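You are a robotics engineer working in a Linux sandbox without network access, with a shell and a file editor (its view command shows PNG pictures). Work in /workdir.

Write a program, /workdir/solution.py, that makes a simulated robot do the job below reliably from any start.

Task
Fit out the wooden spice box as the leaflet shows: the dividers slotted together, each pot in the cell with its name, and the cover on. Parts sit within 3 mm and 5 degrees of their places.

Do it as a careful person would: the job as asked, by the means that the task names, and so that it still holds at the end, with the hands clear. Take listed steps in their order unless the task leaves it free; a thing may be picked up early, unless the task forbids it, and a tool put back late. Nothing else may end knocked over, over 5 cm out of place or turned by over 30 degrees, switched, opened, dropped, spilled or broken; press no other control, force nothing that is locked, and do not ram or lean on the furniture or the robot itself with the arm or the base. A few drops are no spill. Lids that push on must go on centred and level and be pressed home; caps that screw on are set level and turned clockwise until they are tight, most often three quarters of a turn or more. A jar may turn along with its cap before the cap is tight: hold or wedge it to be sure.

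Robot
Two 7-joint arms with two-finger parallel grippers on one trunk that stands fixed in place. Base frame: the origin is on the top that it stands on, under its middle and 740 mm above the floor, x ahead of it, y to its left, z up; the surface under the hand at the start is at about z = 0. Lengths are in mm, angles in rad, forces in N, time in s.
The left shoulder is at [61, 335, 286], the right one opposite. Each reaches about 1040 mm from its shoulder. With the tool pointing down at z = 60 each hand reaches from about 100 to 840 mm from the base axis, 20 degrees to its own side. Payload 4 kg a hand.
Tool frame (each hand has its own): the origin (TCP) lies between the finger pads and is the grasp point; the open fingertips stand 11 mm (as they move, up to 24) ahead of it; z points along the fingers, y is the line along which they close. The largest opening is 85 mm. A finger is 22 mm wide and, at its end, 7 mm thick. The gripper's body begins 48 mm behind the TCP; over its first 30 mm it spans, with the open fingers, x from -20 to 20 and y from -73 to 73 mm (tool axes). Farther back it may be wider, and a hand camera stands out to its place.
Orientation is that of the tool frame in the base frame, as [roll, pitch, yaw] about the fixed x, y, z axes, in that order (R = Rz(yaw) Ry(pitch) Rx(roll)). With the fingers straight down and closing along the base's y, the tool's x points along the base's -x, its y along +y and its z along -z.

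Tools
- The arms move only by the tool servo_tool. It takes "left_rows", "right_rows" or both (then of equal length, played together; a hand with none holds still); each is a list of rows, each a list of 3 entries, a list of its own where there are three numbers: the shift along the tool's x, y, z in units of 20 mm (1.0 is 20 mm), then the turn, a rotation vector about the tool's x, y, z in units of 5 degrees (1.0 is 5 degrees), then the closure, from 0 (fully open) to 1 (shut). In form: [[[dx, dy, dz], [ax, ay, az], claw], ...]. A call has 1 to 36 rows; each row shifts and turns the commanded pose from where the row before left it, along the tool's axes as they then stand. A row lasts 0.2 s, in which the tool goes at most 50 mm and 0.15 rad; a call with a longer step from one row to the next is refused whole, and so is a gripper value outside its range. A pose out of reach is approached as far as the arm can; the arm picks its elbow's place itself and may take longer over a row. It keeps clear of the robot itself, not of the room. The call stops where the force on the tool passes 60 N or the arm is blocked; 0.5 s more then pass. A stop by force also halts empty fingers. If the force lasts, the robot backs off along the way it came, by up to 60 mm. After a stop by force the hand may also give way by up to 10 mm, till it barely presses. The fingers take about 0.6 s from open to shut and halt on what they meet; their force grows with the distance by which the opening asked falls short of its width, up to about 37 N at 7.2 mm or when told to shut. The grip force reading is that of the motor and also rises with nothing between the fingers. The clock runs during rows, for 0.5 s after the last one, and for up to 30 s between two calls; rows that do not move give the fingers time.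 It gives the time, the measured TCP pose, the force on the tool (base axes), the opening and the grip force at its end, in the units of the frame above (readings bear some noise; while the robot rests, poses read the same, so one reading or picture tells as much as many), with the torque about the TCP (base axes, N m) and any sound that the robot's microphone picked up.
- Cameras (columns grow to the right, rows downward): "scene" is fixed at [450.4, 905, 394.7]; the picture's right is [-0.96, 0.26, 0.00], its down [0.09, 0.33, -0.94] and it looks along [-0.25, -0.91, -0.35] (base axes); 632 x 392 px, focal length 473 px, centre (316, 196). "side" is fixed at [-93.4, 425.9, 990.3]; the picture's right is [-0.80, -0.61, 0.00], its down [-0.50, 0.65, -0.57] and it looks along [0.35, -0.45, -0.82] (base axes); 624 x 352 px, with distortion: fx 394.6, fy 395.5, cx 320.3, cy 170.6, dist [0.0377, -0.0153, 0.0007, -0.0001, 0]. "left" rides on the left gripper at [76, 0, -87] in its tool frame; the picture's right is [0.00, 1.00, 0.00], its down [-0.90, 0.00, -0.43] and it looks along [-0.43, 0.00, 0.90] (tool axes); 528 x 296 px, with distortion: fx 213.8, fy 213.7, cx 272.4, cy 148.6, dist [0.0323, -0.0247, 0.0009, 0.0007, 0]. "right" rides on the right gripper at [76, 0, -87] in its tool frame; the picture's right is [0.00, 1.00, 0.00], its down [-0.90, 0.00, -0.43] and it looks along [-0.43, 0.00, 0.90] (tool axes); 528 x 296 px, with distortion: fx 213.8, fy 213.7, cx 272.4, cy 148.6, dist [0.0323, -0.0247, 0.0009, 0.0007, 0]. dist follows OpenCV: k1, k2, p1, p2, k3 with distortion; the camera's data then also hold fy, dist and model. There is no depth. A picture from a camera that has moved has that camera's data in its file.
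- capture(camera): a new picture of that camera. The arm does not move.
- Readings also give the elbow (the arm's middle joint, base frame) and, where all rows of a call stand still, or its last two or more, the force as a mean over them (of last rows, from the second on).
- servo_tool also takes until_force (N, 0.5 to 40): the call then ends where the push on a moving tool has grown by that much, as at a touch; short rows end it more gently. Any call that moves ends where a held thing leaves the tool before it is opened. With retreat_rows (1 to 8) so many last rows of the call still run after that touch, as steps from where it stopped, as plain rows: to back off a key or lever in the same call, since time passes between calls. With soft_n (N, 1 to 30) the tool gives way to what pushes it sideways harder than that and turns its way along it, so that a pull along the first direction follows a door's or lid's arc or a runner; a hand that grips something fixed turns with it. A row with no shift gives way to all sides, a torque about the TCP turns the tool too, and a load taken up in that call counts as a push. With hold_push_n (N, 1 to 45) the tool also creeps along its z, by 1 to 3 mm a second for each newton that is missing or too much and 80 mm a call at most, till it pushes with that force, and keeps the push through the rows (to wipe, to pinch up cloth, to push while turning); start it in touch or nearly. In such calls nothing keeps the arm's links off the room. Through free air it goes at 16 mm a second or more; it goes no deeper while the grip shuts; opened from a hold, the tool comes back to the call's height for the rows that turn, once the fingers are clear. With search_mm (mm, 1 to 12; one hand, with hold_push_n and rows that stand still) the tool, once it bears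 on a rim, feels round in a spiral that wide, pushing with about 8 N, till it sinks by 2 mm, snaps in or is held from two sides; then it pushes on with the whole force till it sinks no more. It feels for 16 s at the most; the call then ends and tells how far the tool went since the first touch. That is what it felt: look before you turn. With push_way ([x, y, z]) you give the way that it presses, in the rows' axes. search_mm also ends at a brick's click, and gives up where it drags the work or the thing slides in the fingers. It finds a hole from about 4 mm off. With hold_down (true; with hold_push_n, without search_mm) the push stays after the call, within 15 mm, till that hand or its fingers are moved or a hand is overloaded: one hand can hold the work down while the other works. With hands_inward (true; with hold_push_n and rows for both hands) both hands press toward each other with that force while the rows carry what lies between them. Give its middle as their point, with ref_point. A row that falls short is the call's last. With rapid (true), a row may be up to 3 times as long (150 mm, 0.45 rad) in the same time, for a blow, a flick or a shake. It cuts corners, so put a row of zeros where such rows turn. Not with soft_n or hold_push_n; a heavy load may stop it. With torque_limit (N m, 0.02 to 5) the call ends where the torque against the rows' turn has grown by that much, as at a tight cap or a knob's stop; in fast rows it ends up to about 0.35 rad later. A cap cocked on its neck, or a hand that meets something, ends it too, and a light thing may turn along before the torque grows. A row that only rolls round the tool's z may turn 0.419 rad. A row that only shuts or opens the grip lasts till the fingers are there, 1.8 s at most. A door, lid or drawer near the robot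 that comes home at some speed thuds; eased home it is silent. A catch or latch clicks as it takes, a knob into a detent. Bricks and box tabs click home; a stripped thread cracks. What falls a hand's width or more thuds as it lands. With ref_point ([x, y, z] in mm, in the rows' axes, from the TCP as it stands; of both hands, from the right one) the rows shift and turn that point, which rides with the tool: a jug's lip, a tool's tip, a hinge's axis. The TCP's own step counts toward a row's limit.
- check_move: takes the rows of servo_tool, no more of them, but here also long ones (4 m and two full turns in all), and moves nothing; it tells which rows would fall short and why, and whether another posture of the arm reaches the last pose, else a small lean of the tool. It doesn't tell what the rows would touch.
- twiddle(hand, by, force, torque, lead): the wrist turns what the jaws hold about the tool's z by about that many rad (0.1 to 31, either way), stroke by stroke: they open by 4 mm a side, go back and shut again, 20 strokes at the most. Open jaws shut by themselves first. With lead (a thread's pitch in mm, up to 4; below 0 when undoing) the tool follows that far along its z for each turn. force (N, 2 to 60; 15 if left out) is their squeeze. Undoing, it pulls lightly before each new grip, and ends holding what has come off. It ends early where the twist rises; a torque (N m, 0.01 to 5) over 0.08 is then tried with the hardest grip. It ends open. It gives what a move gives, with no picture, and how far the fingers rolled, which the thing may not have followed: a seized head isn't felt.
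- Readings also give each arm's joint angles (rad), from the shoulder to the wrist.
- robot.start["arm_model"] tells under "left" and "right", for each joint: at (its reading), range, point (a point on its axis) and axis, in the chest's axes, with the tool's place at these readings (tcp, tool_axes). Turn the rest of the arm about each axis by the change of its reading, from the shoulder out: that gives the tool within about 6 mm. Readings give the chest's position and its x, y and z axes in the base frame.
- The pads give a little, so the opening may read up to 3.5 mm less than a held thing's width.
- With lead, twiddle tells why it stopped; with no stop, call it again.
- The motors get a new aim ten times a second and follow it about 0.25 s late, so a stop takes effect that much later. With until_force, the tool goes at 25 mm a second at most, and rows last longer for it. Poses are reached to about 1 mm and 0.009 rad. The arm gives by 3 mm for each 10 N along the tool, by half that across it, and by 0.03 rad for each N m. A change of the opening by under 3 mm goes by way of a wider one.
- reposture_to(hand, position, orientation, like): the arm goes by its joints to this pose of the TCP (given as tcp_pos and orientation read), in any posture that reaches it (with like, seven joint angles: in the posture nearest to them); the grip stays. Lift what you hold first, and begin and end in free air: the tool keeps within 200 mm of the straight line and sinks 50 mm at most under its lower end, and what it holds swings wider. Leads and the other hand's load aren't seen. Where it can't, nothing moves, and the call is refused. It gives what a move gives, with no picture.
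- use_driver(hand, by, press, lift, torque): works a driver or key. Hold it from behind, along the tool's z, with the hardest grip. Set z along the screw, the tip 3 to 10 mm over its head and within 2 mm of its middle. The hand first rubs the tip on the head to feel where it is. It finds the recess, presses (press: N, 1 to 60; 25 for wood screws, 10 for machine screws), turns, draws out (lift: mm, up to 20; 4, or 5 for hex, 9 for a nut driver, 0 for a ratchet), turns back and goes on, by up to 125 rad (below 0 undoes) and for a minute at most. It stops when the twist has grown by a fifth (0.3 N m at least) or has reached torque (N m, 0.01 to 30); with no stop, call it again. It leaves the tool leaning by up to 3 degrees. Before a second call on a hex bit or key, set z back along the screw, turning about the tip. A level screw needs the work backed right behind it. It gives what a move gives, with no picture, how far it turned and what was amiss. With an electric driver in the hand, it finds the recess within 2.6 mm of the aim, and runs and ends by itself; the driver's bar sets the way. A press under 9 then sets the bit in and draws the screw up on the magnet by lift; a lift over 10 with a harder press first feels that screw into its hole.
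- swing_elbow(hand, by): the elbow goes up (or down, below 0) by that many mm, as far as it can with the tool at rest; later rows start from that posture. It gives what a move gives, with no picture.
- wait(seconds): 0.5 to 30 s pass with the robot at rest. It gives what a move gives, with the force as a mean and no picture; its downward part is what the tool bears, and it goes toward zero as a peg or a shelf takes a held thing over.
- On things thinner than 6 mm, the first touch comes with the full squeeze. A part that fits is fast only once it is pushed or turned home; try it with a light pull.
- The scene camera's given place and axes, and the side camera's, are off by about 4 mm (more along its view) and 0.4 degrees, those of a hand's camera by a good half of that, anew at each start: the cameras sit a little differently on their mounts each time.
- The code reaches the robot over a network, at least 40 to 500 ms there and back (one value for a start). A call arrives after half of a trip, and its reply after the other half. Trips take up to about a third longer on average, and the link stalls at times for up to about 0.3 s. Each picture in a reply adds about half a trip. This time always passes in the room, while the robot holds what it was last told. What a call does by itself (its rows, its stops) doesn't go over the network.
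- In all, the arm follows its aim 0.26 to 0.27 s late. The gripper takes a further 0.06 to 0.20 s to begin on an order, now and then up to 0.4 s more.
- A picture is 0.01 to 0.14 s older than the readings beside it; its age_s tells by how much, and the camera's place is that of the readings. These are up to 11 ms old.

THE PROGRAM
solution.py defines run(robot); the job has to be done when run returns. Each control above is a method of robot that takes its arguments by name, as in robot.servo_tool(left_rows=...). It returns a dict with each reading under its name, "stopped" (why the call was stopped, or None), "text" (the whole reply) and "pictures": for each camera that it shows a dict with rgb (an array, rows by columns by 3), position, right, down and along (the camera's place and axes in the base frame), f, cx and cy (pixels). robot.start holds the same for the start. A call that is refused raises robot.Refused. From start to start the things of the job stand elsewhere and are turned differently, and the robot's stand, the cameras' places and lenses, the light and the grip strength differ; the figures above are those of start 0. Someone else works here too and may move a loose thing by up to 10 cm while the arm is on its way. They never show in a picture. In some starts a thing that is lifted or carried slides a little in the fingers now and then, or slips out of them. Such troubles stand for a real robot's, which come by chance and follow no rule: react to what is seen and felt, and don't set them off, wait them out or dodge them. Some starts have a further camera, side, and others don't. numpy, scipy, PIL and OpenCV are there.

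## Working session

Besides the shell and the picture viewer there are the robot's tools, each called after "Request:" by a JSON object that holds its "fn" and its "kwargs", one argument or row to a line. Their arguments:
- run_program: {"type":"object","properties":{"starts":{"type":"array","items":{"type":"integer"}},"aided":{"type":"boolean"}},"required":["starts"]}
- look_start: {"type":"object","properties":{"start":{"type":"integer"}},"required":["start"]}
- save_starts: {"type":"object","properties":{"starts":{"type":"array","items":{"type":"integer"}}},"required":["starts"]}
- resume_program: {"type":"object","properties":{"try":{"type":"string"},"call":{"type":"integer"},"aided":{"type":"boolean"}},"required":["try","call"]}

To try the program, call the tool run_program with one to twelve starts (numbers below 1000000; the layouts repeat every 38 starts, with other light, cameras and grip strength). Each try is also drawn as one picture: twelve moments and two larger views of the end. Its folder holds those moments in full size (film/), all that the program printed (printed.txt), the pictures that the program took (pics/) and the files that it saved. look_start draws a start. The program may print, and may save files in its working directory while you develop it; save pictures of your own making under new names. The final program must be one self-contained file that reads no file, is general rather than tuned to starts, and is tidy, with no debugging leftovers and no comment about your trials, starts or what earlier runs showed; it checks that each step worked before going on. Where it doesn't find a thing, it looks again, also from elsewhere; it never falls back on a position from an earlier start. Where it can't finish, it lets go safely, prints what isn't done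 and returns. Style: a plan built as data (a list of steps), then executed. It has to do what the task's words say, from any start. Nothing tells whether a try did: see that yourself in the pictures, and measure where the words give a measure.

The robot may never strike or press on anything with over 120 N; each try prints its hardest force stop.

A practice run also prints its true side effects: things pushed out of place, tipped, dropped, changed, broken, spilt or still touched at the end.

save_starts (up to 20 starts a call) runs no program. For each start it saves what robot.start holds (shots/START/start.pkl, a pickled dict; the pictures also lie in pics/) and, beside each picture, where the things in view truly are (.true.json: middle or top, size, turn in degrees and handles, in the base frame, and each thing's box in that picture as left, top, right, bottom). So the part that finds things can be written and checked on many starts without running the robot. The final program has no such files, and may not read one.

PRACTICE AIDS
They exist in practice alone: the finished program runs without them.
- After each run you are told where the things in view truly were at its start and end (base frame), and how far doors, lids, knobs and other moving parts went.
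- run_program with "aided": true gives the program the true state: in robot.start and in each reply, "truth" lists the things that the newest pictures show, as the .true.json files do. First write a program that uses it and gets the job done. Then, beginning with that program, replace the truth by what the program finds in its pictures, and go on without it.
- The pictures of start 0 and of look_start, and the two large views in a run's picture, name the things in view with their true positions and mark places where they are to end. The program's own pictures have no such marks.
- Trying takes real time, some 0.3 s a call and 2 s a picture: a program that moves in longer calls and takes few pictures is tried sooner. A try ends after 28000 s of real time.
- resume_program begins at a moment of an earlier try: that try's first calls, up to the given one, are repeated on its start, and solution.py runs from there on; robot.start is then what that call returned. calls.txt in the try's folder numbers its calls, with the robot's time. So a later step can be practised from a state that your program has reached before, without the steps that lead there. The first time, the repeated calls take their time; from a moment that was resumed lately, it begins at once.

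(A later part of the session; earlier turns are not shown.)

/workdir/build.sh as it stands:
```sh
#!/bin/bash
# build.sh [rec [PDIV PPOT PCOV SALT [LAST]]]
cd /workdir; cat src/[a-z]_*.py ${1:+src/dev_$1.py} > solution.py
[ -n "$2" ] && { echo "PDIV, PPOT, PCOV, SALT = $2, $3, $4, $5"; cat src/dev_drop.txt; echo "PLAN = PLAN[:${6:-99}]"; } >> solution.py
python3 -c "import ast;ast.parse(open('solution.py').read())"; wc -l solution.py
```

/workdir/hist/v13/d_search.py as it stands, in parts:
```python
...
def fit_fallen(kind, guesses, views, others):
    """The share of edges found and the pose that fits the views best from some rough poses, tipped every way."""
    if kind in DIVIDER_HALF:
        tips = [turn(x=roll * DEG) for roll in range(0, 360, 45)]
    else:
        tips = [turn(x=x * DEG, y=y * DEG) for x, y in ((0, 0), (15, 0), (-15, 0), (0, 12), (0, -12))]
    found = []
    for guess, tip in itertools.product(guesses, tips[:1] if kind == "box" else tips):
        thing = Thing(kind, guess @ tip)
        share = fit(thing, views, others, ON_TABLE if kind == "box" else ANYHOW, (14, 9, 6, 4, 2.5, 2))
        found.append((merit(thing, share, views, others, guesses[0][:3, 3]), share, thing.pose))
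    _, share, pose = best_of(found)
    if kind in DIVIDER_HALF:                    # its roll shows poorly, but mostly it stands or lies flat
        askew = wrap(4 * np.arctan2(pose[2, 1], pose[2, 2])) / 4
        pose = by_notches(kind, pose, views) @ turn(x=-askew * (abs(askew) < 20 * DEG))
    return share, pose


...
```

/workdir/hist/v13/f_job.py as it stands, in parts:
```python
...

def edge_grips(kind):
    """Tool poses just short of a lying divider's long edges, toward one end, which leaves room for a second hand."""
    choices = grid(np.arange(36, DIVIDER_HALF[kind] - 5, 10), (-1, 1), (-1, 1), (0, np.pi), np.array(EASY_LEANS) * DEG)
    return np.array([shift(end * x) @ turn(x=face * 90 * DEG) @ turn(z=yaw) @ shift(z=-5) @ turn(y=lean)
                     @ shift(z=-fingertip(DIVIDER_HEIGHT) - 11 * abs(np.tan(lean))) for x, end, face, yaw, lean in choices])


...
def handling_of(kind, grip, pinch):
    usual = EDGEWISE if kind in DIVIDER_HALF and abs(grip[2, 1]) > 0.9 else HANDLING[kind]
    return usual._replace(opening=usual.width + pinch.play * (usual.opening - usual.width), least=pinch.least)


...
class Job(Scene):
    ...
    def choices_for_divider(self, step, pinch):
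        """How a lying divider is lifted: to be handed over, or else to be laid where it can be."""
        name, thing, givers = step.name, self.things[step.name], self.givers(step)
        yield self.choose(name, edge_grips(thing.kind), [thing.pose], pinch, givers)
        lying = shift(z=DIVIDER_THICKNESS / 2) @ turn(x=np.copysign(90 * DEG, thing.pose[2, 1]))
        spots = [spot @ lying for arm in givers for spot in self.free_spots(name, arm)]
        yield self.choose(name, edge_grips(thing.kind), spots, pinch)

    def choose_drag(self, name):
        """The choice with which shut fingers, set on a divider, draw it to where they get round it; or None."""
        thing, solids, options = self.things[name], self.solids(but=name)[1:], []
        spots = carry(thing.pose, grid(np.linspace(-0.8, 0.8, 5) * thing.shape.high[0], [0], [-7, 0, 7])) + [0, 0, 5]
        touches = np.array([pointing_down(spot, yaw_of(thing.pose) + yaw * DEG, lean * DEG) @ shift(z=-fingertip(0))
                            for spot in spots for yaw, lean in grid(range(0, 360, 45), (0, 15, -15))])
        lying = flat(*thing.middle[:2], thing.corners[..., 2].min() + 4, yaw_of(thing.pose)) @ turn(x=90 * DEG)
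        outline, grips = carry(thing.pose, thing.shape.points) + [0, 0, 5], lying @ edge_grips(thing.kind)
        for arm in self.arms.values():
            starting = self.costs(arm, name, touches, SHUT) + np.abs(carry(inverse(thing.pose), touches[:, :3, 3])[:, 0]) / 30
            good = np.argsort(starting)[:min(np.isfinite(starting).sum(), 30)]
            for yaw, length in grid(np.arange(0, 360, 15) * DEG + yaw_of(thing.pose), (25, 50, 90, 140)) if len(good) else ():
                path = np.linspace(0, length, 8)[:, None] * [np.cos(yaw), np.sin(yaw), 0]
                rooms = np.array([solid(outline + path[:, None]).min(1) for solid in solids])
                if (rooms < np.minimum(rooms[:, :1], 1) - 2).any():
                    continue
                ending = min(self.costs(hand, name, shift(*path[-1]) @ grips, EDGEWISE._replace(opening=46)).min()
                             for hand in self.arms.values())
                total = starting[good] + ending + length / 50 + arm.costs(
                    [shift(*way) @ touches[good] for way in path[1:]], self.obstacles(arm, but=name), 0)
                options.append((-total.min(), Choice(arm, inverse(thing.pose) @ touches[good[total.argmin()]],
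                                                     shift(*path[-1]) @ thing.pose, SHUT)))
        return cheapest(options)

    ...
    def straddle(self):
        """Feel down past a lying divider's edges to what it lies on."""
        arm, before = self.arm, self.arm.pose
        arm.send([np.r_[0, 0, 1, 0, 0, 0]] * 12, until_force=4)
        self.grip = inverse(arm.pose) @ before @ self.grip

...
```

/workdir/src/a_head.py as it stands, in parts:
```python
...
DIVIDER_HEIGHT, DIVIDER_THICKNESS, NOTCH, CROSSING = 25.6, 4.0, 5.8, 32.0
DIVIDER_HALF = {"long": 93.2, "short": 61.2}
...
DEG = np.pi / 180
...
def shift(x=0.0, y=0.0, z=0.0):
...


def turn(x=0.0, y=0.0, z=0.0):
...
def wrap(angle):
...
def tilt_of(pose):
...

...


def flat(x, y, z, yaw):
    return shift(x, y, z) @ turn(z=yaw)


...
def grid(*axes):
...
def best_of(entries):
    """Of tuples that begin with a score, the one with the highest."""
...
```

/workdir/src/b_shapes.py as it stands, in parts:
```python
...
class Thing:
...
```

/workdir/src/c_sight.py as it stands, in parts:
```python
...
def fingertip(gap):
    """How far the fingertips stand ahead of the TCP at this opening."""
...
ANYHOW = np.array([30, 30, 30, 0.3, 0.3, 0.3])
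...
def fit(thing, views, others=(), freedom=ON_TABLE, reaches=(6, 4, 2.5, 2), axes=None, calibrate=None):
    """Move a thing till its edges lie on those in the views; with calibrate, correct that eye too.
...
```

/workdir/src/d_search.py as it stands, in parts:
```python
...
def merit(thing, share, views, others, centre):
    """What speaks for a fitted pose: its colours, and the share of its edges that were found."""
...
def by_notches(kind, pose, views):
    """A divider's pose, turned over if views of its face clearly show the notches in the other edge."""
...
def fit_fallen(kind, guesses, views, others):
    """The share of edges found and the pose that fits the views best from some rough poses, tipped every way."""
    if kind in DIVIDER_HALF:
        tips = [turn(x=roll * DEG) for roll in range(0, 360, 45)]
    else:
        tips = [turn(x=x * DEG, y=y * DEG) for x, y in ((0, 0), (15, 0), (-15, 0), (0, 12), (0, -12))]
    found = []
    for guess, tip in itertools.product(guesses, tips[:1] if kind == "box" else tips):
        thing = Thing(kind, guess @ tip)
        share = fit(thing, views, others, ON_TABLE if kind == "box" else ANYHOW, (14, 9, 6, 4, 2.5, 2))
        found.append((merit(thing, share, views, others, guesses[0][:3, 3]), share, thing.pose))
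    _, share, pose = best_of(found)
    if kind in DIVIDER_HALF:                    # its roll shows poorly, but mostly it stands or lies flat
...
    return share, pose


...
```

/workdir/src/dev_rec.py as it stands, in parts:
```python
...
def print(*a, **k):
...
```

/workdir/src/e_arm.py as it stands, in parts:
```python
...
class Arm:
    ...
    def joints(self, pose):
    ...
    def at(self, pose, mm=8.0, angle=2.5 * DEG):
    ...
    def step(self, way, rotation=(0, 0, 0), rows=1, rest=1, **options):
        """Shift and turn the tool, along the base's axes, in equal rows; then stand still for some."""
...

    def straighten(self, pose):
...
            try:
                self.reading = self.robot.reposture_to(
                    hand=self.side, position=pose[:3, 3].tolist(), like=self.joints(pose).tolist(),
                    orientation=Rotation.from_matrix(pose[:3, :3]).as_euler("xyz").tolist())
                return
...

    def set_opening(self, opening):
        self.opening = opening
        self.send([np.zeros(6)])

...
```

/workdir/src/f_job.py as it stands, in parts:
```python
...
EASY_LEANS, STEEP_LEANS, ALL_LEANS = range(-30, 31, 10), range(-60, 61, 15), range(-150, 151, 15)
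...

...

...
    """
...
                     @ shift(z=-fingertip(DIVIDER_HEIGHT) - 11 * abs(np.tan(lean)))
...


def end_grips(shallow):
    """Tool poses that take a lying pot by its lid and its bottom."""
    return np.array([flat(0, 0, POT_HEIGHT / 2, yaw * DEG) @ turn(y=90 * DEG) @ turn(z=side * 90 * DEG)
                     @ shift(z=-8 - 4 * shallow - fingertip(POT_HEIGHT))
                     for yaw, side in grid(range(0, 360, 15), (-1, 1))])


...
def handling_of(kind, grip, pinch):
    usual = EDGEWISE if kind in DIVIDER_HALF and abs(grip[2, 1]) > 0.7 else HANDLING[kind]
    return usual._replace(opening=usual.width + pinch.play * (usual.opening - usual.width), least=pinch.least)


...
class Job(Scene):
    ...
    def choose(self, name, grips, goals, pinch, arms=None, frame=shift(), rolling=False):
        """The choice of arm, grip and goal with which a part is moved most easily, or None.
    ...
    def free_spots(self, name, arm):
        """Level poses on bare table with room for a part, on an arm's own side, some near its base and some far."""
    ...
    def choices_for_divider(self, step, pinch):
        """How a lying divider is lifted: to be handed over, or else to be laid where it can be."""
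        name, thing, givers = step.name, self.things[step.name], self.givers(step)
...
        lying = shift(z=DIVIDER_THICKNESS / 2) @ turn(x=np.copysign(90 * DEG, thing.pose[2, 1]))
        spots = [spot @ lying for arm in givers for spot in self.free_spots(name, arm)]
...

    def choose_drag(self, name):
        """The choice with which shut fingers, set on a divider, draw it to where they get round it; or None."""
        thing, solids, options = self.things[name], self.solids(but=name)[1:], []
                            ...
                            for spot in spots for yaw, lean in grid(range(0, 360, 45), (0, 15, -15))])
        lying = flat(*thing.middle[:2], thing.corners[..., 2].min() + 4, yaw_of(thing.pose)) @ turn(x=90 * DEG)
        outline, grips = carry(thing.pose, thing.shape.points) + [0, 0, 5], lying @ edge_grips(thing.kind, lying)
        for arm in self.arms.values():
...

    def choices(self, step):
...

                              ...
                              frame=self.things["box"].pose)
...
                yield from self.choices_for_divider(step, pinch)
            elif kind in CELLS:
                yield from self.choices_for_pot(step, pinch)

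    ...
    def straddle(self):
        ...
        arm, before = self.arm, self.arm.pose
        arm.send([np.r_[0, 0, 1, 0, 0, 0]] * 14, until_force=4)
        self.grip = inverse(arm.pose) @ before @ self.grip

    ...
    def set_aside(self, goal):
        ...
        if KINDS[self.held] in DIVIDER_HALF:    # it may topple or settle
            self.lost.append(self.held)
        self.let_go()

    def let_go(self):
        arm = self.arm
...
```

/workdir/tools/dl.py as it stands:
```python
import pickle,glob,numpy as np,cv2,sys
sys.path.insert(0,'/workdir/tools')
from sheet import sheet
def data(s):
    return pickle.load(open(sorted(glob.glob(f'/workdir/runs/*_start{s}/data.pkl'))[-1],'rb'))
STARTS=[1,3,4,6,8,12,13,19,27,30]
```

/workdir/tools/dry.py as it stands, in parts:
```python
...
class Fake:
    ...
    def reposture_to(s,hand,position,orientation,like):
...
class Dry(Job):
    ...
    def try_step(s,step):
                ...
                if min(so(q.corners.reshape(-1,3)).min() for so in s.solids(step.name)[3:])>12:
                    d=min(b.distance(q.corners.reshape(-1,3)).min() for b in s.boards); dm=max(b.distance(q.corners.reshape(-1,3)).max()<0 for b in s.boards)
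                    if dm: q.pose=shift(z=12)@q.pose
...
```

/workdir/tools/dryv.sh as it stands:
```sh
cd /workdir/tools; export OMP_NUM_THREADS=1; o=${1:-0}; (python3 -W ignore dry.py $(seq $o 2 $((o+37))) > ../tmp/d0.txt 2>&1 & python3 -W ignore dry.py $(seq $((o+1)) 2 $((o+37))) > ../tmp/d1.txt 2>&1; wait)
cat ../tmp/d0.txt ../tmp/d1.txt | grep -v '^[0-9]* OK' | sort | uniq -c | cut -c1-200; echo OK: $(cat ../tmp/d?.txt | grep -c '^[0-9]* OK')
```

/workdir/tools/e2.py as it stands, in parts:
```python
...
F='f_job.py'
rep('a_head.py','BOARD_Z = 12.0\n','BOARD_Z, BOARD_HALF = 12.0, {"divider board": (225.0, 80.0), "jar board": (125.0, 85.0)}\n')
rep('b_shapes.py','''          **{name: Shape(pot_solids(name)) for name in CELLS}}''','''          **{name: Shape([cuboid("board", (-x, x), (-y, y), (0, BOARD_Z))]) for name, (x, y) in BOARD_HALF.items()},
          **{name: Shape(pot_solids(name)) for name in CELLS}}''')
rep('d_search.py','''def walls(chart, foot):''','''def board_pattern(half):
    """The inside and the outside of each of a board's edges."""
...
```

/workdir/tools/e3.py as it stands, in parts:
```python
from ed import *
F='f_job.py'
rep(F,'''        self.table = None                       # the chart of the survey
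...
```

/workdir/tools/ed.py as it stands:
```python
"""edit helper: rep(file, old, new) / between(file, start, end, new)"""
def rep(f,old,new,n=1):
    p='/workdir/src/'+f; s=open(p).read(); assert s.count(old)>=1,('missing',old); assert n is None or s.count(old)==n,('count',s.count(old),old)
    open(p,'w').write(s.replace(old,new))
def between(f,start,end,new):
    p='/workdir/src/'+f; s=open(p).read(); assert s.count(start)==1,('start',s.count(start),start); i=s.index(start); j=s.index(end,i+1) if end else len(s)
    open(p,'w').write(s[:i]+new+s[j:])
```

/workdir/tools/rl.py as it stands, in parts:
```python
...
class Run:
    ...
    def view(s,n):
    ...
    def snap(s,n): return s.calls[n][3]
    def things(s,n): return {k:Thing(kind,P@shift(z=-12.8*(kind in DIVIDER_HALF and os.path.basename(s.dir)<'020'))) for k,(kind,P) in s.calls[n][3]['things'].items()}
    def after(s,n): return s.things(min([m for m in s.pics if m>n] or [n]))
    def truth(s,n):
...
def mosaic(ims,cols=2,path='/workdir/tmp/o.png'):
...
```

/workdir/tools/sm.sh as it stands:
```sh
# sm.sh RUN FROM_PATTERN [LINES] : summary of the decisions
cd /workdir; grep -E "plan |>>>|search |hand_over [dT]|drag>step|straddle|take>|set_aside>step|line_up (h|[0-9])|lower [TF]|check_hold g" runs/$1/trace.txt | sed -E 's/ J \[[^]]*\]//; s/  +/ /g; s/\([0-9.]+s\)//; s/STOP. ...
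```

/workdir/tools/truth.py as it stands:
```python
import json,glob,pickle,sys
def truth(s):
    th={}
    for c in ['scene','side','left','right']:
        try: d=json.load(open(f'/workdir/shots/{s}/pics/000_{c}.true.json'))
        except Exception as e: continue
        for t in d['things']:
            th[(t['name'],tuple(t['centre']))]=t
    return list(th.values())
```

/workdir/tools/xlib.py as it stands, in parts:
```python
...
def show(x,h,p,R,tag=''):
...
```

```bash
cd /workdir/tools && cat > e_tmp.py <<'EOF'
from ed import *
between('e_arm.py','    def straighten(self, pose):','    def set_opening(','''    def straighten(self, pose):
        """Go by the joints to a pose in free air, with the elbow up and the wrist unwound, if there is a way."""
        for swing in (-100.0, -100.0, 300.0):
            try:
                self.reading = self.robot.reposture_to(
                    hand=self.side, position=pose[:3, 3].tolist(), like=self.joints(pose).tolist(),
                    orientation=Rotation.from_matrix(pose[:3, :3]).as_euler("xyz").tolist())
                return
            except self.robot.Refused:
                self.reading = self.robot.swing_elbow(hand=self.side, by=swing)

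''')
rep('a_head.py','''def flat(x, y, z, yaw):''','''def askew(pose):
    """By how much a pose is rolled about its x from the nearest quarter turn."""
    return wrap(4 * np.arctan2(pose[2, 1], pose[2, 2])) / 4


def flat(x, y, z, yaw):''')
rep('d_search.py','''        askew = wrap(4 * np.arctan2(pose[2, 1], pose[2, 2])) / 4
        pose = by_notches(kind, pose, views) @ turn(x=-askew * (abs(askew) < 20 * DEG))
''','''        pose = by_notches(kind, pose, views) @ turn(x=-askew(pose) if abs(askew(pose)) < 20 * DEG else 0)
''')
between('f_job.py','def edge_grips(kind):','def end_grips(','''def edge_grips(kind, pose):
    """Tool poses that close level on a lying divider's long edges, toward one end, which leaves room for a second hand.

    They stop just short of it; the rest of the way is felt.
    """
    places, leans = np.arange(36, DIVIDER_HALF[kind] - 5, 10), np.array(EASY_LEANS) * DEG
    upward = turn(x=np.copysign(90 * DEG, pose[2, 1]) - askew(pose))
    return np.array([shift(end * x) @ upward @ turn(z=yaw) @ shift(z=-5) @ turn(y=lean)
                     @ shift(z=-fingertip(DIVIDER_HEIGHT) - 11 * abs(np.tan(lean)))
                     for x, end, yaw, lean in grid(places, (-1, 1), (0, np.pi), leans)])


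''')
rep('f_job.py','abs(grip[2, 1]) > 0.9 else','abs(grip[2, 1]) > 0.7 else')
rep('f_job.py','''        yield self.choose(name, edge_grips(thing.kind), [thing.pose], pinch, givers)
        lying = shift(z=DIVIDER_THICKNESS / 2) @ turn(x=np.copysign(90 * DEG, thing.pose[2, 1]))
        spots = [spot @ lying for arm in givers for spot in self.free_spots(name, arm)]
        yield self.choose(name, edge_grips(thing.kind), spots, pinch)
''','''        grips = edge_grips(thing.kind, thing.pose)
        yield self.choose(name, grips, [thing.pose], pinch, givers)
        lying = shift(z=DIVIDER_THICKNESS / 2) @ turn(x=np.copysign(90 * DEG, thing.pose[2, 1]))
        spots = [spot @ lying for arm in givers for spot in self.free_spots(name, arm)]
        yield self.choose(name, grips, spots, pinch)
''')
rep('f_job.py','lying @ edge_grips(thing.kind)','lying @ edge_grips(thing.kind, lying)')
rep('f_job.py','''            if kind in DIVIDER_HALF:
                yield from self.choices_for_divider(step, pinch)
''','''            if kind in DIVIDER_HALF and abs(self.things[step.name].pose[2, 1]) > 0.7:
                yield from self.choices_for_divider(step, pinch)
''')
rep('f_job.py','* 12, until_force=4)','* 14, until_force=4)')
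rep('f_job.py','''        self.lost.append(self.held)
        self.held = arm.load''','''        self.lost.append(self.held)
        if self.tried is not None and arm.at(self.tried, 25, 10 * DEG):         # the grip missed it
            self.failed.append(self.tried)
        self.held = arm.load''')
EOF
python3 e_tmp.py; python3 - <<'EOF'
from lib import *
for r in (90,-90,116,64,-116,-64):
    P=flat(0,0,20,.3)@turn(x=r*DEG); G=edge_grips('short',P); T=P@G; print(r,len(G),T[3,:3,2],T[3,:3,1],T[3,:3,3],np.abs(G[:,2,1]).min())
EOF
cd ..; LIE=1 SIG=60 bash tools/dryv.sh 38
```

```text
90 84 [ 0. -0. -1.] [ 0.3  -0.96  0.  ] [-34.39 -10.64  47.73] 1.0
-90 84 [-0.  0. -1.] [ 0.3  -0.96 -0.  ] [-34.39 -10.64  47.73] 1.0
116 84 [ 0. -0. -1.] [ 0.3  -0.96  0.  ] [-34.39 -10.64  47.73] 0.8987940462991668
64 84 [-0.  0. -1.] [ 0.3  -0.96 -0.  ] [-34.39 -10.64  47.73] 0.8987940462991669
-116 84 [-0.  0. -1.] [ 0.3  -0.96 -0.  ] [-34.39 -10.64  47.73] 0.8987940462991668
-64 84 [ 0. -0. -1.] [ 0.3  -0.96  0.  ] [-34.39 -10.64  47.73] 0.8987940462991669
      1 46 FAIL long:r>l@[340, -110, 190](279,0.68,0.70) seek[-10, 10] seek[-10, 10] seek[-10, 10] seek[-10, 10] | 208s 86 calls 26 pics cpu 7
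      1 47 FAIL DRAG25 DRAG25 DRAG25 seek[320, 230] DRAG25 DRAG25 DRAG25 seek[320, 210] DRAG25 DRAG25 DRAG25 seek[320, 230] DRAG25 DRAG25 DRAG25 seek[320, 210] DRAG25 DRAG25 DRAG25 | 233s 109 calls 30
      1 54 FAIL DRAG24 DRAG24 DRAG24 seek[310, 110] DRAG24 DRAG24 DRAG24 seek[320, 130] DRAG24 DRAG24 DRAG24 seek[310, 110] DRAG24 DRAG24 DRAG24 seek[320, 130] DRAG24 DRAG24 DRAG24 | 236s 109 calls 30
      1 61 FAIL long:r>l@[380, 10, 180](279,0.75,0.54) DRAG24 DRAG24 DRAG24 seek[250, 180] DRAG24 DRAG24 DRAG24 seek[270, 170] DRAG24 DRAG24 DRAG24 seek[250, 180] DRAG24 DRAG24 DRAG24 seek[270, 170] D
      1 63 FAIL long:r>l@[380, 10, 180](279,0.72,0.54) DRAG24 DRAG24 DRAG24 seek[280, 150] DRAG24 DRAG24 DRAG24 seek[280, 180] DRAG24 DRAG24 DRAG24 seek[280, 150] DRAG24 DRAG24 DRAG24 seek[280, 180] D
     15 no hand can move the left divider
      1 the right arm has no clear way
OK: 33
```

```bash
cd /workdir && sed -i 's/dm=max(b.distance(q.corners.reshape(-1,3)).max()<0/dm=max(b.distance(q.corners.reshape(-1,3)+[0,0,3]).max()<0/' tools/dry.py && LIE=1 SIG=60 bash tools/dryv.sh 38; grep -B1 -A1 "no clear" tmp/d?.txt | cut -c1-200; sed -E 's/ J \[[^]]*\]//; s/  +/ /g' runs/028_start20/trace.txt | sed -n '/TEST DROP right/,/Done/p' | grep -E ">>>|search |plan |straddle|take>" | cut -c1-160
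```

```text
      1 the right arm has no clear way
OK: 38
tmp/d0.txt-60 OK DRAG50 long:r>l@[380, 130, 180](279,0.76,0.54) left:l>r@[420, -10, 180](279,0.70,0.70) righ:r>l@[380, 130, 180](279,0.70,0.70) | 342s 121 calls 41 pics cpu 17
tmp/d0.txt:the right arm has no clear way
tmp/d0.txt-62 OK long:r*(279,0.70,0.70) seek[250, 220] long:r>l@[420, 10, 180](279,0.69,0.70) left:l>r@[380, -130, 180](279,0.69,0.70) righ:l>r@[380, -10, 180](279,0.69,0.54) | 352s 130 calls 44 pics 
>>> TEST DROP right divider
>>> the right divider is not between the fingers
 search right divider at [142.1 -31.5] False [142.1 -31.5 24.8 134.2 0. ] (3.0s)
 search right divider at [ 90. 136.] False [142.1 -31.5 24.8 134.2 0. ] (3.3s)
 search right divider at [ 90. -20.] False [142.1 -31.5 24.8 134.2 0. ] (3.0s)
>>> the right divider is nowhere to be seen
 plan right divider right open 15 least 0 tool [129.6 -18.6 45.2] lean 0 (0.0s)
>>> the right divider has moved
 search right divider at [134.5 -21.9] False [134.5 -21.9 24.8 134.3 0. ] (2.9s)
 search right divider at [ 86. 140.] True [ 91.2 -20.6 2.3 121.6 90. ] (3.3s)
 plan right divider left open 30 least 0 tool [110.2 -51.5 29.7] lean 1 (0.0s)
#295 539s install>pick_up>straddle l[12] [112. -52.8 23.7] F [0.1 0.5 1.2] gap 30.2 STOP stopped in row 10 (left hand): the force on the tool changed by as much
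#296 540s pick_up>take>set_opening l[1] [112. -52.9 24. ] F [0.2 0.5 1.6] gap 26.0 
>>> the right divider is not between the fingers
 search right divider at [165.9 -42.6] True [ 95.4 -75.7 2.1 127.8 90. ] (3.4s)
 plan right divider left open 30 least 0 tool [ 129.7 -119.9 30. ] lean 0 (0.1s)
#313 570s install>pick_up>straddle l[12] [ 128.6 -119.3 23.6] F [-0.1 -0.3 -0.1] gap 29.8 STOP stopped in row 10 (left hand): the force on the tool changed by a
#314 571s pick_up>take>set_opening l[1] [ 128.5 -119.5 23.9] F [-1.5 -0.5 0.2] gap 26.0 
#327 597s hand_over>take>set_opening r[1] [ 335.5 -147.4 181.8] F [ 0.1 -0.9 -0.4] gap 4.1 
>>> Done: install the right divider
```

```bash
cd /workdir && sed -E 's/ J \[[^]]*\]//; s/  +/ /g' runs/028_start20/trace.txt | sed -n '/TEST DROP right/,/Done/p' | grep -E "PIC|search right" | head -24| cut -c1-90; cd tools; cat > p35.py <<'EOF'
from rl import *
import sys
r=Run('028_start20'); ns=[n for n in r.pics if n>225 and 'search' in r.snap(n)['who']]; print(ns)
mosaic([cv2.putText(show(r.view(n),1.1).copy(),str(n),(4,16),0,.6,(0,255,255),2) for n in ns[:3]+ns[6:9]],3)
EOF
python3 p35.py
```

```text
#213 388s PIC right seek>search>look_at
#215 390s PIC right seek>search>look_at
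#217 394s PIC right seek>search>look_at
 search right divider at [142.1 -31.5] False [142.1 -31.5 24.8 134.2 0. ] (3.0s)
#219 400s PIC right try_step>seek>look_out
#222 405s PIC right try_step>seek>look_out
#225 410s PIC right try_step>seek>look_out
#227 413s PIC left try_step>seek>look_out
#229 415s PIC left try_step>seek>look_out
#231 421s PIC left <genexpr>>search>look_at
#233 426s PIC left <genexpr>>search>look_at
#235 429s PIC left <genexpr>>search>look_at
 search right divider at [ 90. 136.] False [142.1 -31.5 24.8 134.2 0. ] (3.3s)
#237 435s PIC left try_step>seek>look_out
#241 444s PIC right try_step>seek>look_out
#243 449s PIC right try_step>seek>look_out
#246 457s PIC right try_step>seek>look_out
#249 466s PIC right <genexpr>>search>look_at
#251 469s PIC right <genexpr>>search>look_at
#253 471s PIC right <genexpr>>search>look_at
 search right divider at [ 90. -20.] False [142.1 -31.5 24.8 134.2 0. ] (3.0s)
#257 478s PIC right try_step>install>hover
#259 480s PIC right try_step>install>pick_up
#261 482s PIC right try_step>install>pick_up
[231, 233, 235, 249, 251, 253, 267, 269, 271, 284, 286, 288, 302, 304, 306]
```

View /workdir/tmp/o.png

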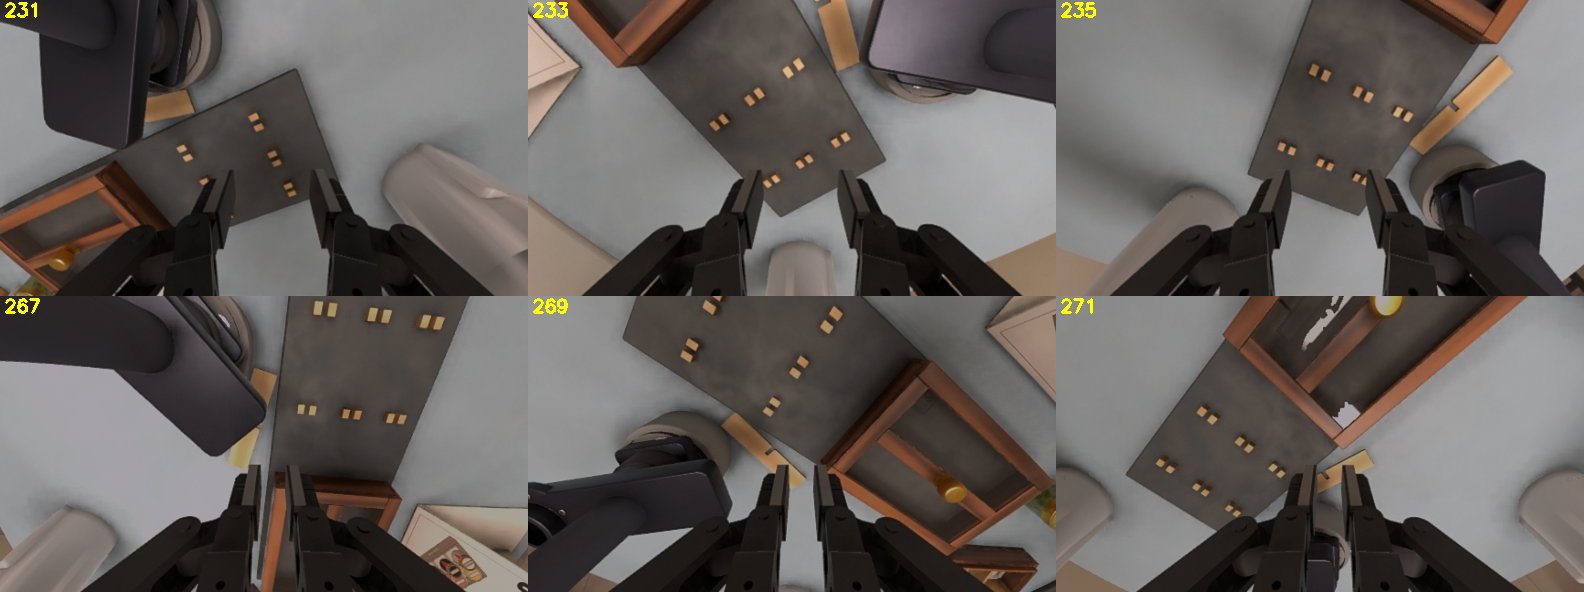

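```bash
cd /workdir && cp -r src hist/v14 && ./build.sh rec 1.0 0 0 5 3
```

```text
2313 solution.py
```

Request:
{"fn": "run_program", "kwargs": {
  "starts": [18,28,27,4],
  "aided": true
}}

```text
start 18: the program ran to its end; ended at 461 s after 219 calls; force stops 0; side effects: none; picture: runs/030_start18/film.png
truly, at the start (base frame, mm): wooden spice box middle [335.0, -130.0, 19.0], turned -90.0 degrees; long divider middle [410.0, 339.0, 25.0], turned -92.0 degrees; short divider middle [362.0, 340.0, 25.0], turned -92.0 degrees; short divider middle [458.0, 337.0, 25.0], turned -92.0 degrees; turmeric pot middle [489.0, -369.0, 36.0], turned 29.0 degrees; chilli pot middle [475.0, -502.0, 36.0], turned -83.0 degrees; cardamom pot middle [385.0, -574.0, 24.0], turned -18.0 degrees; salt pot middle [242.0, -329.0, 24.0], turned -128.0 degrees; mustard pot middle [271.0, -421.0, 24.0], turned -35.0 degrees; cumin pot middle [315.0, -325.0, 31.0], turned 10.0 degrees; glazed cover middle [346.0, 119.0, 42.0], turned 166.0 degrees; spice box leaflet middle [630.0, -29.0, 133.0], turned -84.0 degrees; jar board middle [418.0, -395.0, 6.0], turned -88.0 degrees; divider board middle [406.0, 219.0, 11.0], turned -92.0 degrees
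truly, at the end (base frame, mm): wooden spice box middle [336.0, -131.0, 19.0], turned -90.0 degrees; long divider middle [336.0, -131.0, 21.0], turned 90.0 degrees; short divider middle [335.0, -164.0, 21.0], turned 0.0 degrees; short divider middle [336.0, -100.0, 21.0], turned 0.0 degrees; turmeric pot middle [489.0, -369.0, 36.0], turned 29.0 degrees; chilli pot middle [475.0, -502.0, 36.0], turned -83.0 degrees; cardamom pot middle [385.0, -574.0, 24.0], turned -18.0 degrees; salt pot middle [242.0, -329.0, 24.0], turned -128.0 degrees; mustard pot middle [271.0, -421.0, 24.0], turned -35.0 degrees; cumin pot middle [315.0, -325.0, 31.0], turned 10.0 degrees; glazed cover middle [346.0, 119.0, 42.0], turned 166.0 degrees; jar board middle [418.0, -395.0, 6.0], turned -88.0 degrees
TEST DROP long divider
the long divider is not between the fingers
Done: install the long divider
TEST DROP left divider
the left divider is not between the fingers
Done: install the left divider
TEST DROP right divider
the right divider is not between the fingers
Done: install the right divider
clock 461 calls 219 cpu 46

start 28: the program ran to its end; ended at 659 s after 353 calls; force stops 0; side effects: none; picture: runs/030_start28/film.png
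truly, at the start (base frame, mm): wooden spice box middle [349.0, -120.0, 19.0], turned 168.0 degrees; long divider middle [411.0, 348.0, 25.0], turned -95.0 degrees; short divider middle [363.0, 353.0, 25.0], turned -95.0 degrees; short divider middle [459.0, 344.0, 25.0], turned -95.0 degrees; turmeric pot middle [443.0, -366.0, 36.0], turned 119.0 degrees; chilli pot middle [343.0, -514.0, 36.0], turned -157.0 degrees; cardamom pot middle [544.0, -381.0, 24.0], turned 112.0 degrees; salt pot middle [252.0, -303.0, 24.0], turned 7.0 degrees; mustard pot middle [424.0, -522.0, 36.0], turned 105.0 degrees; cumin pot middle [306.0, -410.0, 30.0], turned -24.0 degrees; glazed cover middle [209.0, 122.0, 36.0], turned 173.0 degrees; spice box leaflet middle [627.0, -28.0, 133.0], turned -92.0 degrees; jar board middle [413.0, -406.0, 6.0], turned -91.0 degrees; divider board middle [400.0, 229.0, 11.0], turned -95.0 degrees
truly, at the end (base frame, mm): wooden spice box middle [349.0, -120.0, 19.0], turned 168.0 degrees; long divider middle [349.0, -120.0, 21.0], turned -12.0 degrees; short divider middle [317.0, -113.0, 21.0], turned -102.0 degrees; short divider middle [380.0, -127.0, 21.0], turned 78.0 degrees; turmeric pot middle [443.0, -366.0, 36.0], turned 119.0 degrees; chilli pot middle [343.0, -514.0, 36.0], turned -157.0 degrees; cardamom pot middle [544.0, -381.0, 24.0], turned 112.0 degrees; salt pot middle [252.0, -303.0, 24.0], turned 7.0 degrees; mustard pot middle [424.0, -522.0, 36.0], turned 105.0 degrees; cumin pot middle [306.0, -410.0, 30.0], turned -24.0 degrees; glazed cover middle [209.0, 122.0, 36.0], turned 173.0 degrees; jar board middle [413.0, -406.0, 6.0], turned -91.0 degrees
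TEST DROP long divider
the long divider is not between the fingers
the long divider is not between the fingers
the long divider is not between the fingers
the long divider is not between the fingers
Done: install the long divider
TEST DROP left divider
the left divider is not between the fingers
Done: install the left divider
TEST DROP right divider
the right divider is not between the fingers
Done: install the right divider
clock 659 calls 353 cpu 113

start 27: the program ran to its end; ended at 515 s after 293 calls; force stops 0; side effects: none; picture: runs/030_start27/film.png
truly, at the start (base frame, mm): wooden spice box middle [231.0, -140.0, 19.0], turned -87.0 degrees; long divider middle [323.0, 352.0, 25.0], turned -92.0 degrees; short divider middle [275.0, 354.0, 25.0], turned -92.0 degrees; short divider middle [371.0, 350.0, 25.0], turned -92.0 degrees; turmeric pot middle [444.0, -352.0, 24.0], turned 13.0 degrees; chilli pot middle [179.0, -454.0, 25.0], turned 88.0 degrees; cardamom pot middle [257.0, -563.0, 24.0], turned -129.0 degrees; salt pot middle [361.0, -388.0, 36.0], turned 93.0 degrees; mustard pot middle [348.0, -309.0, 36.0], turned 56.0 degrees; cumin pot middle [183.0, -342.0, 24.0], turned -93.0 degrees; glazed cover middle [214.0, 119.0, 39.0], turned -90.0 degrees; spice box leaflet middle [536.0, -82.0, 133.0], turned -93.0 degrees; jar board middle [315.0, -400.0, 6.0], turned -90.0 degrees; divider board middle [318.0, 232.0, 11.0], turned -92.0 degrees
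truly, at the end (base frame, mm): wooden spice box middle [231.0, -140.0, 19.0], turned -87.0 degrees; long divider middle [231.0, -140.0, 21.0], turned -87.0 degrees; short divider middle [229.0, -107.0, 21.0], turned -177.0 degrees; short divider middle [232.0, -171.0, 21.0], turned -177.0 degrees; turmeric pot middle [444.0, -352.0, 24.0], turned 13.0 degrees; chilli pot middle [179.0, -454.0, 25.0], turned 88.0 degrees; cardamom pot middle [257.0, -563.0, 24.0], turned -129.0 degrees; salt pot middle [361.0, -388.0, 36.0], turned 93.0 degrees; mustard pot middle [348.0, -309.0, 36.0], turned 56.0 degrees; cumin pot middle [183.0, -342.0, 24.0], turned -93.0 degrees; glazed cover middle [214.0, 119.0, 39.0], turned -89.0 degrees; jar board middle [315.0, -400.0, 6.0], turned -90.0 degrees
the long divider is not between the fingers
TEST DROP long divider
the long divider is not between the fingers
Done: install the long divider
TEST DROP left divider
the left divider is not between the fingers
Done: install the left divider
the right divider is not between the fingers
TEST DROP right divider
the right divider is not between the fingers
the right divider has moved
Done: install the right divider
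clock 515 calls 293 cpu 55

start 4: the program ran to its end; ended at 571 s after 285 calls; force stops 0; side effects: none; picture: runs/030_start4/film.png
truly, at the start (base frame, mm): wooden spice box middle [442.0, -300.0, 19.0], turned 141.0 degrees; long divider middle [187.0, 117.0, 25.0], turned -45.0 degrees; short divider middle [153.0, 83.0, 25.0], turned -45.0 degrees; short divider middle [221.0, 151.0, 25.0], turned -45.0 degrees; turmeric pot middle [794.0, -560.0, 24.0], turned -6.0 degrees; chilli pot middle [600.0, -489.0, 25.0], turned 129.0 degrees; cardamom pot middle [627.0, -246.0, 25.0], turned -135.0 degrees; salt pot middle [877.0, -493.0, 24.0], turned -50.0 degrees; mustard pot middle [537.0, -480.0, 24.0], turned -3.0 degrees; cumin pot middle [573.0, -186.0, 24.0], turned 15.0 degrees; glazed cover middle [302.0, -130.0, 40.0], turned 42.0 degrees; divider board middle [272.0, 32.0, 11.0], turned -45.0 degrees; spice box leaflet middle [627.0, -19.0, 133.0], turned -44.0 degrees; jar board middle [718.0, -407.0, 6.0], turned -44.0 degrees
truly, at the end (base frame, mm): wooden spice box middle [443.0, -301.0, 19.0], turned 141.0 degrees; long divider middle [443.0, -301.0, 21.0], turned 141.0 degrees; short divider middle [468.0, -320.0, 21.0], turned 51.0 degrees; short divider middle [418.0, -281.0, 21.0], turned 51.0 degrees; turmeric pot middle [794.0, -560.0, 24.0], turned -6.0 degrees; chilli pot middle [600.0, -489.0, 25.0], turned 129.0 degrees; cardamom pot middle [627.0, -246.0, 25.0], turned -135.0 degrees; salt pot middle [877.0, -493.0, 24.0], turned -50.0 degrees; mustard pot middle [537.0, -480.0, 24.0], turned -3.0 degrees; cumin pot middle [573.0, -186.0, 24.0], turned 15.0 degrees; glazed cover middle [302.0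, -130.0, 40.0], turned 42.0 degrees
TEST DROP long divider
the long divider is not between the fingers
Done: install the long divider
TEST DROP left divider
the left divider is not between the fingers
Done: install the left divider
TEST DROP right divider
the right divider is not between the fingers
Done: install the right divider
clock 571 calls 285 cpu 48
```

```bash
cd /workdir; W=140 bash tools/sm.sh 030_start28 "TEST DROP long" 40 | sed '/Done/q'; cd tools; python3 -c "
from rl import *
r=Run('030_start28'); last=None
for n in range(55,190):
    if isinstance(r.calls[n][2],str): continue
    T=[t for t in r.truth(n) if 'long' in t['name']]
    if T:
        t=[T[0][k] for k in('centre','yaw','tilt')]
        if t!=last: print(n,t); last=t
" | head -30
```

```text
>>> TEST DROP long divider
>>> the long divider is not between the fingers
 search long divider at [390.9 218.1] True [381.4 283.5 19.3 72.3 116.5] 
 plan long divider left open 34 least 0 tool [407.4 365.3 47.8] lean 0 
#75 138s install>pick_up>straddle l[14] [409.6 365.6 35.3] gap 33.7 
#76 139s pick_up>take>set_opening l[1] [408.9 364.2 36.2] gap 4.3 
>>> the long divider is not between the fingers
 search long divider at [383.5 282.3] True [382.3 282.3 25.4 72.8 179.9] 
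 plan long divider left open 0 least 0 tool [382.3 282.2 61.2] lean 0 
#89 176s install>drag>step l[7] [407.7 281.4 54.1] gap 0.0 
 search long divider at [407.2 281.3] True [383.1 281.7 18.9 78.6 114.9] 
 plan long divider left open 34 least 0 tool [366. 197.3 46.4] lean 0 
#104 200s install>pick_up>straddle l[14] [368.2 194.4 35.1] gap 34.1 STOP
#105 201s pick_up>take>set_opening l[1] [367.6 195.6 37.5] gap 3.9 
>>> the long divider is not between the fingers
 search long divider at [385. 282.3] True [384.2 282.2 25.8 78.7 180. ] 
 plan long divider left open 0 least 0 tool [384.2 282.2 61.6] lean 0 
#118 235s install>drag>step l[7] [407.3 276. 53.6] gap 0.1 
 search long divider at [408.7 277.3] True [386.4 281.9 18.9 83.4 116.4] 
 plan long divider left open 34 least 0 tool [376.6 196.7 47.3] lean 0 
#133 259s install>pick_up>straddle l[14] [376.1 197. 35.2] gap 33.9 
#134 260s pick_up>take>set_opening l[1] [374.1 197. 37.9] gap 4.0 
>>> the long divider is not between the fingers
 search long divider at [384.4 281.7] True [383.8 282.2 24.9 83. 180. ] 
 plan long divider left open 0 least 0 tool [383.8 282.2 60.7] lean 0 
#147 294s install>drag>step l[7] [407.2 278.5 53.6] gap 0.0 
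 search long divider at [408.6 279.1] True [383.1 282. 13.3 90.9 90. ] 
 plan long divider left open 34 least 0 tool [384.5 195.6 39.6] lean 1 
#162 316s install>pick_up>straddle l[14] [384.2 196.6 35.3] gap 34.2 STOP
#163 317s pick_up>take>set_opening l[1] [384.1 196.2 35.8] gap 26.0 
 check_hold grip [-85.8 -0.2 22.6 90. 0.7 -0.1] 
#175 339s hand_over>take>set_opening r[1] [419.2 107.7 183.7] gap 3.9 
 hand_over done 
 check_hold grip [-17.8 -0.1 20.7 0. 0. 0. ] 
 check_hold grip [-18. 0. 20.5 0. 0.3 -0.2] 
 check_hold grip [-18.1 -0. 20.6 0.1 0.3 -0.2] 
 check_hold grip [-18. -0. 20.8 0.1 0.3 -0.2] 
 check_hold grip [-18. -0. 20.8 0.1 0.3 -0.2] 
 line_up height 33.3 err [-0.1 0.4 33.1 0.1 0.4 -0.1] 
 lower True 
55 [[411.0, 348.0, 25.0], -95.0, 0]
57 [[411.0, 348.0, 25.0], -95.0, 1]
58 [[411.0, 348.0, 55.0], -95.0, 1]
59 [[383.0, 284.0, 19.0], -107.0, 118]
60 [[382.0, 284.0, 19.0], -107.0, 117]
76 [[383.0, 282.0, 25.0], -107.0, 180]
88 [[383.0, 282.0, 25.0], -107.0, 179]
89 [[384.0, 281.0, 19.0], -101.0, 115]
105 [[385.0, 282.0, 25.0], -101.0, 180]
118 [[387.0, 282.0, 19.0], -97.0, 117]
134 [[385.0, 282.0, 25.0], -97.0, 180]
147 [[384.0, 282.0, 14.0], -89.0, 90]
163 [[383.0, 282.0, 14.0], -89.0, 90]
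164 [[384.0, 282.0, 44.0], -89.0, 90]
165 [[402.0, 121.0, 168.0], 1.0, 45]
172 [[402.0, 121.0, 169.0], 1.0, 45]
173 [[402.0, 122.0, 169.0], 1.0, 45]
177 [[347.0, -119.0, 111.0], -12.0, 0]
182 [[350.0, -120.0, 78.0], -12.0, 0]
183 [[349.0, -122.0, 54.0], -12.0, 0]
186 [[348.0, -120.0, 54.0], -12.0, 0]
189 [[350.0, -119.0, 54.0], -12.0, 0]
```

```bash
cd /workdir/tools && cat > p36.py <<'EOF'
from rl import *
import lib,sys,os
lib.__dict__['askew0']=askew
ds=[d for d in sorted(glob.glob('/workdir/runs/0[23][05678]_start*')) if os.path.exists(d+'/rec.pkl')]
for d in ds[int(sys.argv[1])::2]:
    R=Run(os.path.basename(d)); ns=[n for n in R.pics if 'search' in R.snap(n)['who']]; out=[]
    for k in range(0,len(ns)-2,3):
        tri=ns[k:k+3]; B,A=R.things(tri[2]),R.after(tri[2])
        for name in ('long divider','left divider','right divider'):
            if np.allclose(B[name].pose,A[name].pose) or name in R.snap(tri[2])['placed']: continue
            t=A[name]; V=[R.view(n) for n in tri]; oth=[x for m,x in A.items() if m!=name]
            T=[x for n in tri for x in R.truth(n) if t.kind in x['name'] and np.linalg.norm(np.array(x['centre'])-t.pose[:3,3])<10]
            if not T: continue
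            f=[]
            for r in (-25,0,25):
                q=Thing(t.kind,t.pose@turn(x=r*DEG)); sh=fit(q,V,oth,ANYHOW,(9,6,4,2.5,2)); f.append((merit(q,sh,V,oth,t.middle),sh,q.pose))
            _,sh,P=best_of(f); out.append('%d/%d'%(T[-1]['tilt'],tilt_of(P)/DEG))
    print(os.path.basename(d),' '.join(out),flush=True)
EOF
export OMP_NUM_THREADS=1; (python3 -W ignore p36.py 0 > ../tmp/r0.txt & python3 -W ignore p36.py 1 > ../tmp/r1.txt; wait); sort ../tmp/r0.txt ../tmp/r1.txt
```

```text
025_start0 90/89 91/88
025_start11 0/0 92/94
025_start12 84/83
025_start14 
025_start17 
025_start2 
025_start24 84/81 90/84
025_start3 
025_start5 63/65 63/62 63/63 63/61 63/63 90/90
025_start6 
025_start7 0/0 93/91
025_start9 90/87
026_start5 63/65 72/71 72/68 90/90 90/90 90/91 0/11
027_start1 108/109 90/91 75/108 180/179 90/90 24/23
027_start10 90/90 0/0 90/90
027_start13 90/93 0/179 0/5 85/79
027_start15 90/85 90/95 0/0
027_start19 84/87 84/83 91/99 90/85 90/85
027_start21 0/12 90/92 0/0
027_start23 95/91 0/0 4/3 90/85 90/85
027_start25 0/1 0/0 0/1
027_start28 90/85 114/112 104/102 180/179 119/119 90/93 109/105 90/84
027_start30 12/12 90/89 92/87
027_start4 93/87 76/76 94/88 93/91 0/179 0/0
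027_start8 90/93 83/83 91/92 90/92 90/89 90/91 90/92
028_start1 111/113 90/87 0/178 0/0
028_start18 0/0 2/1 28/27 35/35 34/33 117/116 117/116 117/117 117/117
028_start20 0/2 90/88 90/105 90/87 90/90
028_start27 10/9 94/94 93/91 92/90 93/90 90/87
028_start32 87/81 90/91 90/90 90/91 90/92
028_start33 88/85 90/89 90/101
028_start34 91/88 91/91 90/85 7/7
028_start36 0/0 90/88 90/85 0/0
028_start37 0/0 83/90 90/87 90/89 90/91 90/92
028_start8 90/94 90/94 90/88 90/90
030_start18 90/91 0/11 10/9
030_start27 0/0 10/9 95/94 0/0 90/85 90/89
030_start28 117/116 180/179 115/114 180/179 117/116 180/179 90/85 90/95 33/146 103/113
030_start4 87/79 90/98 90/90
```

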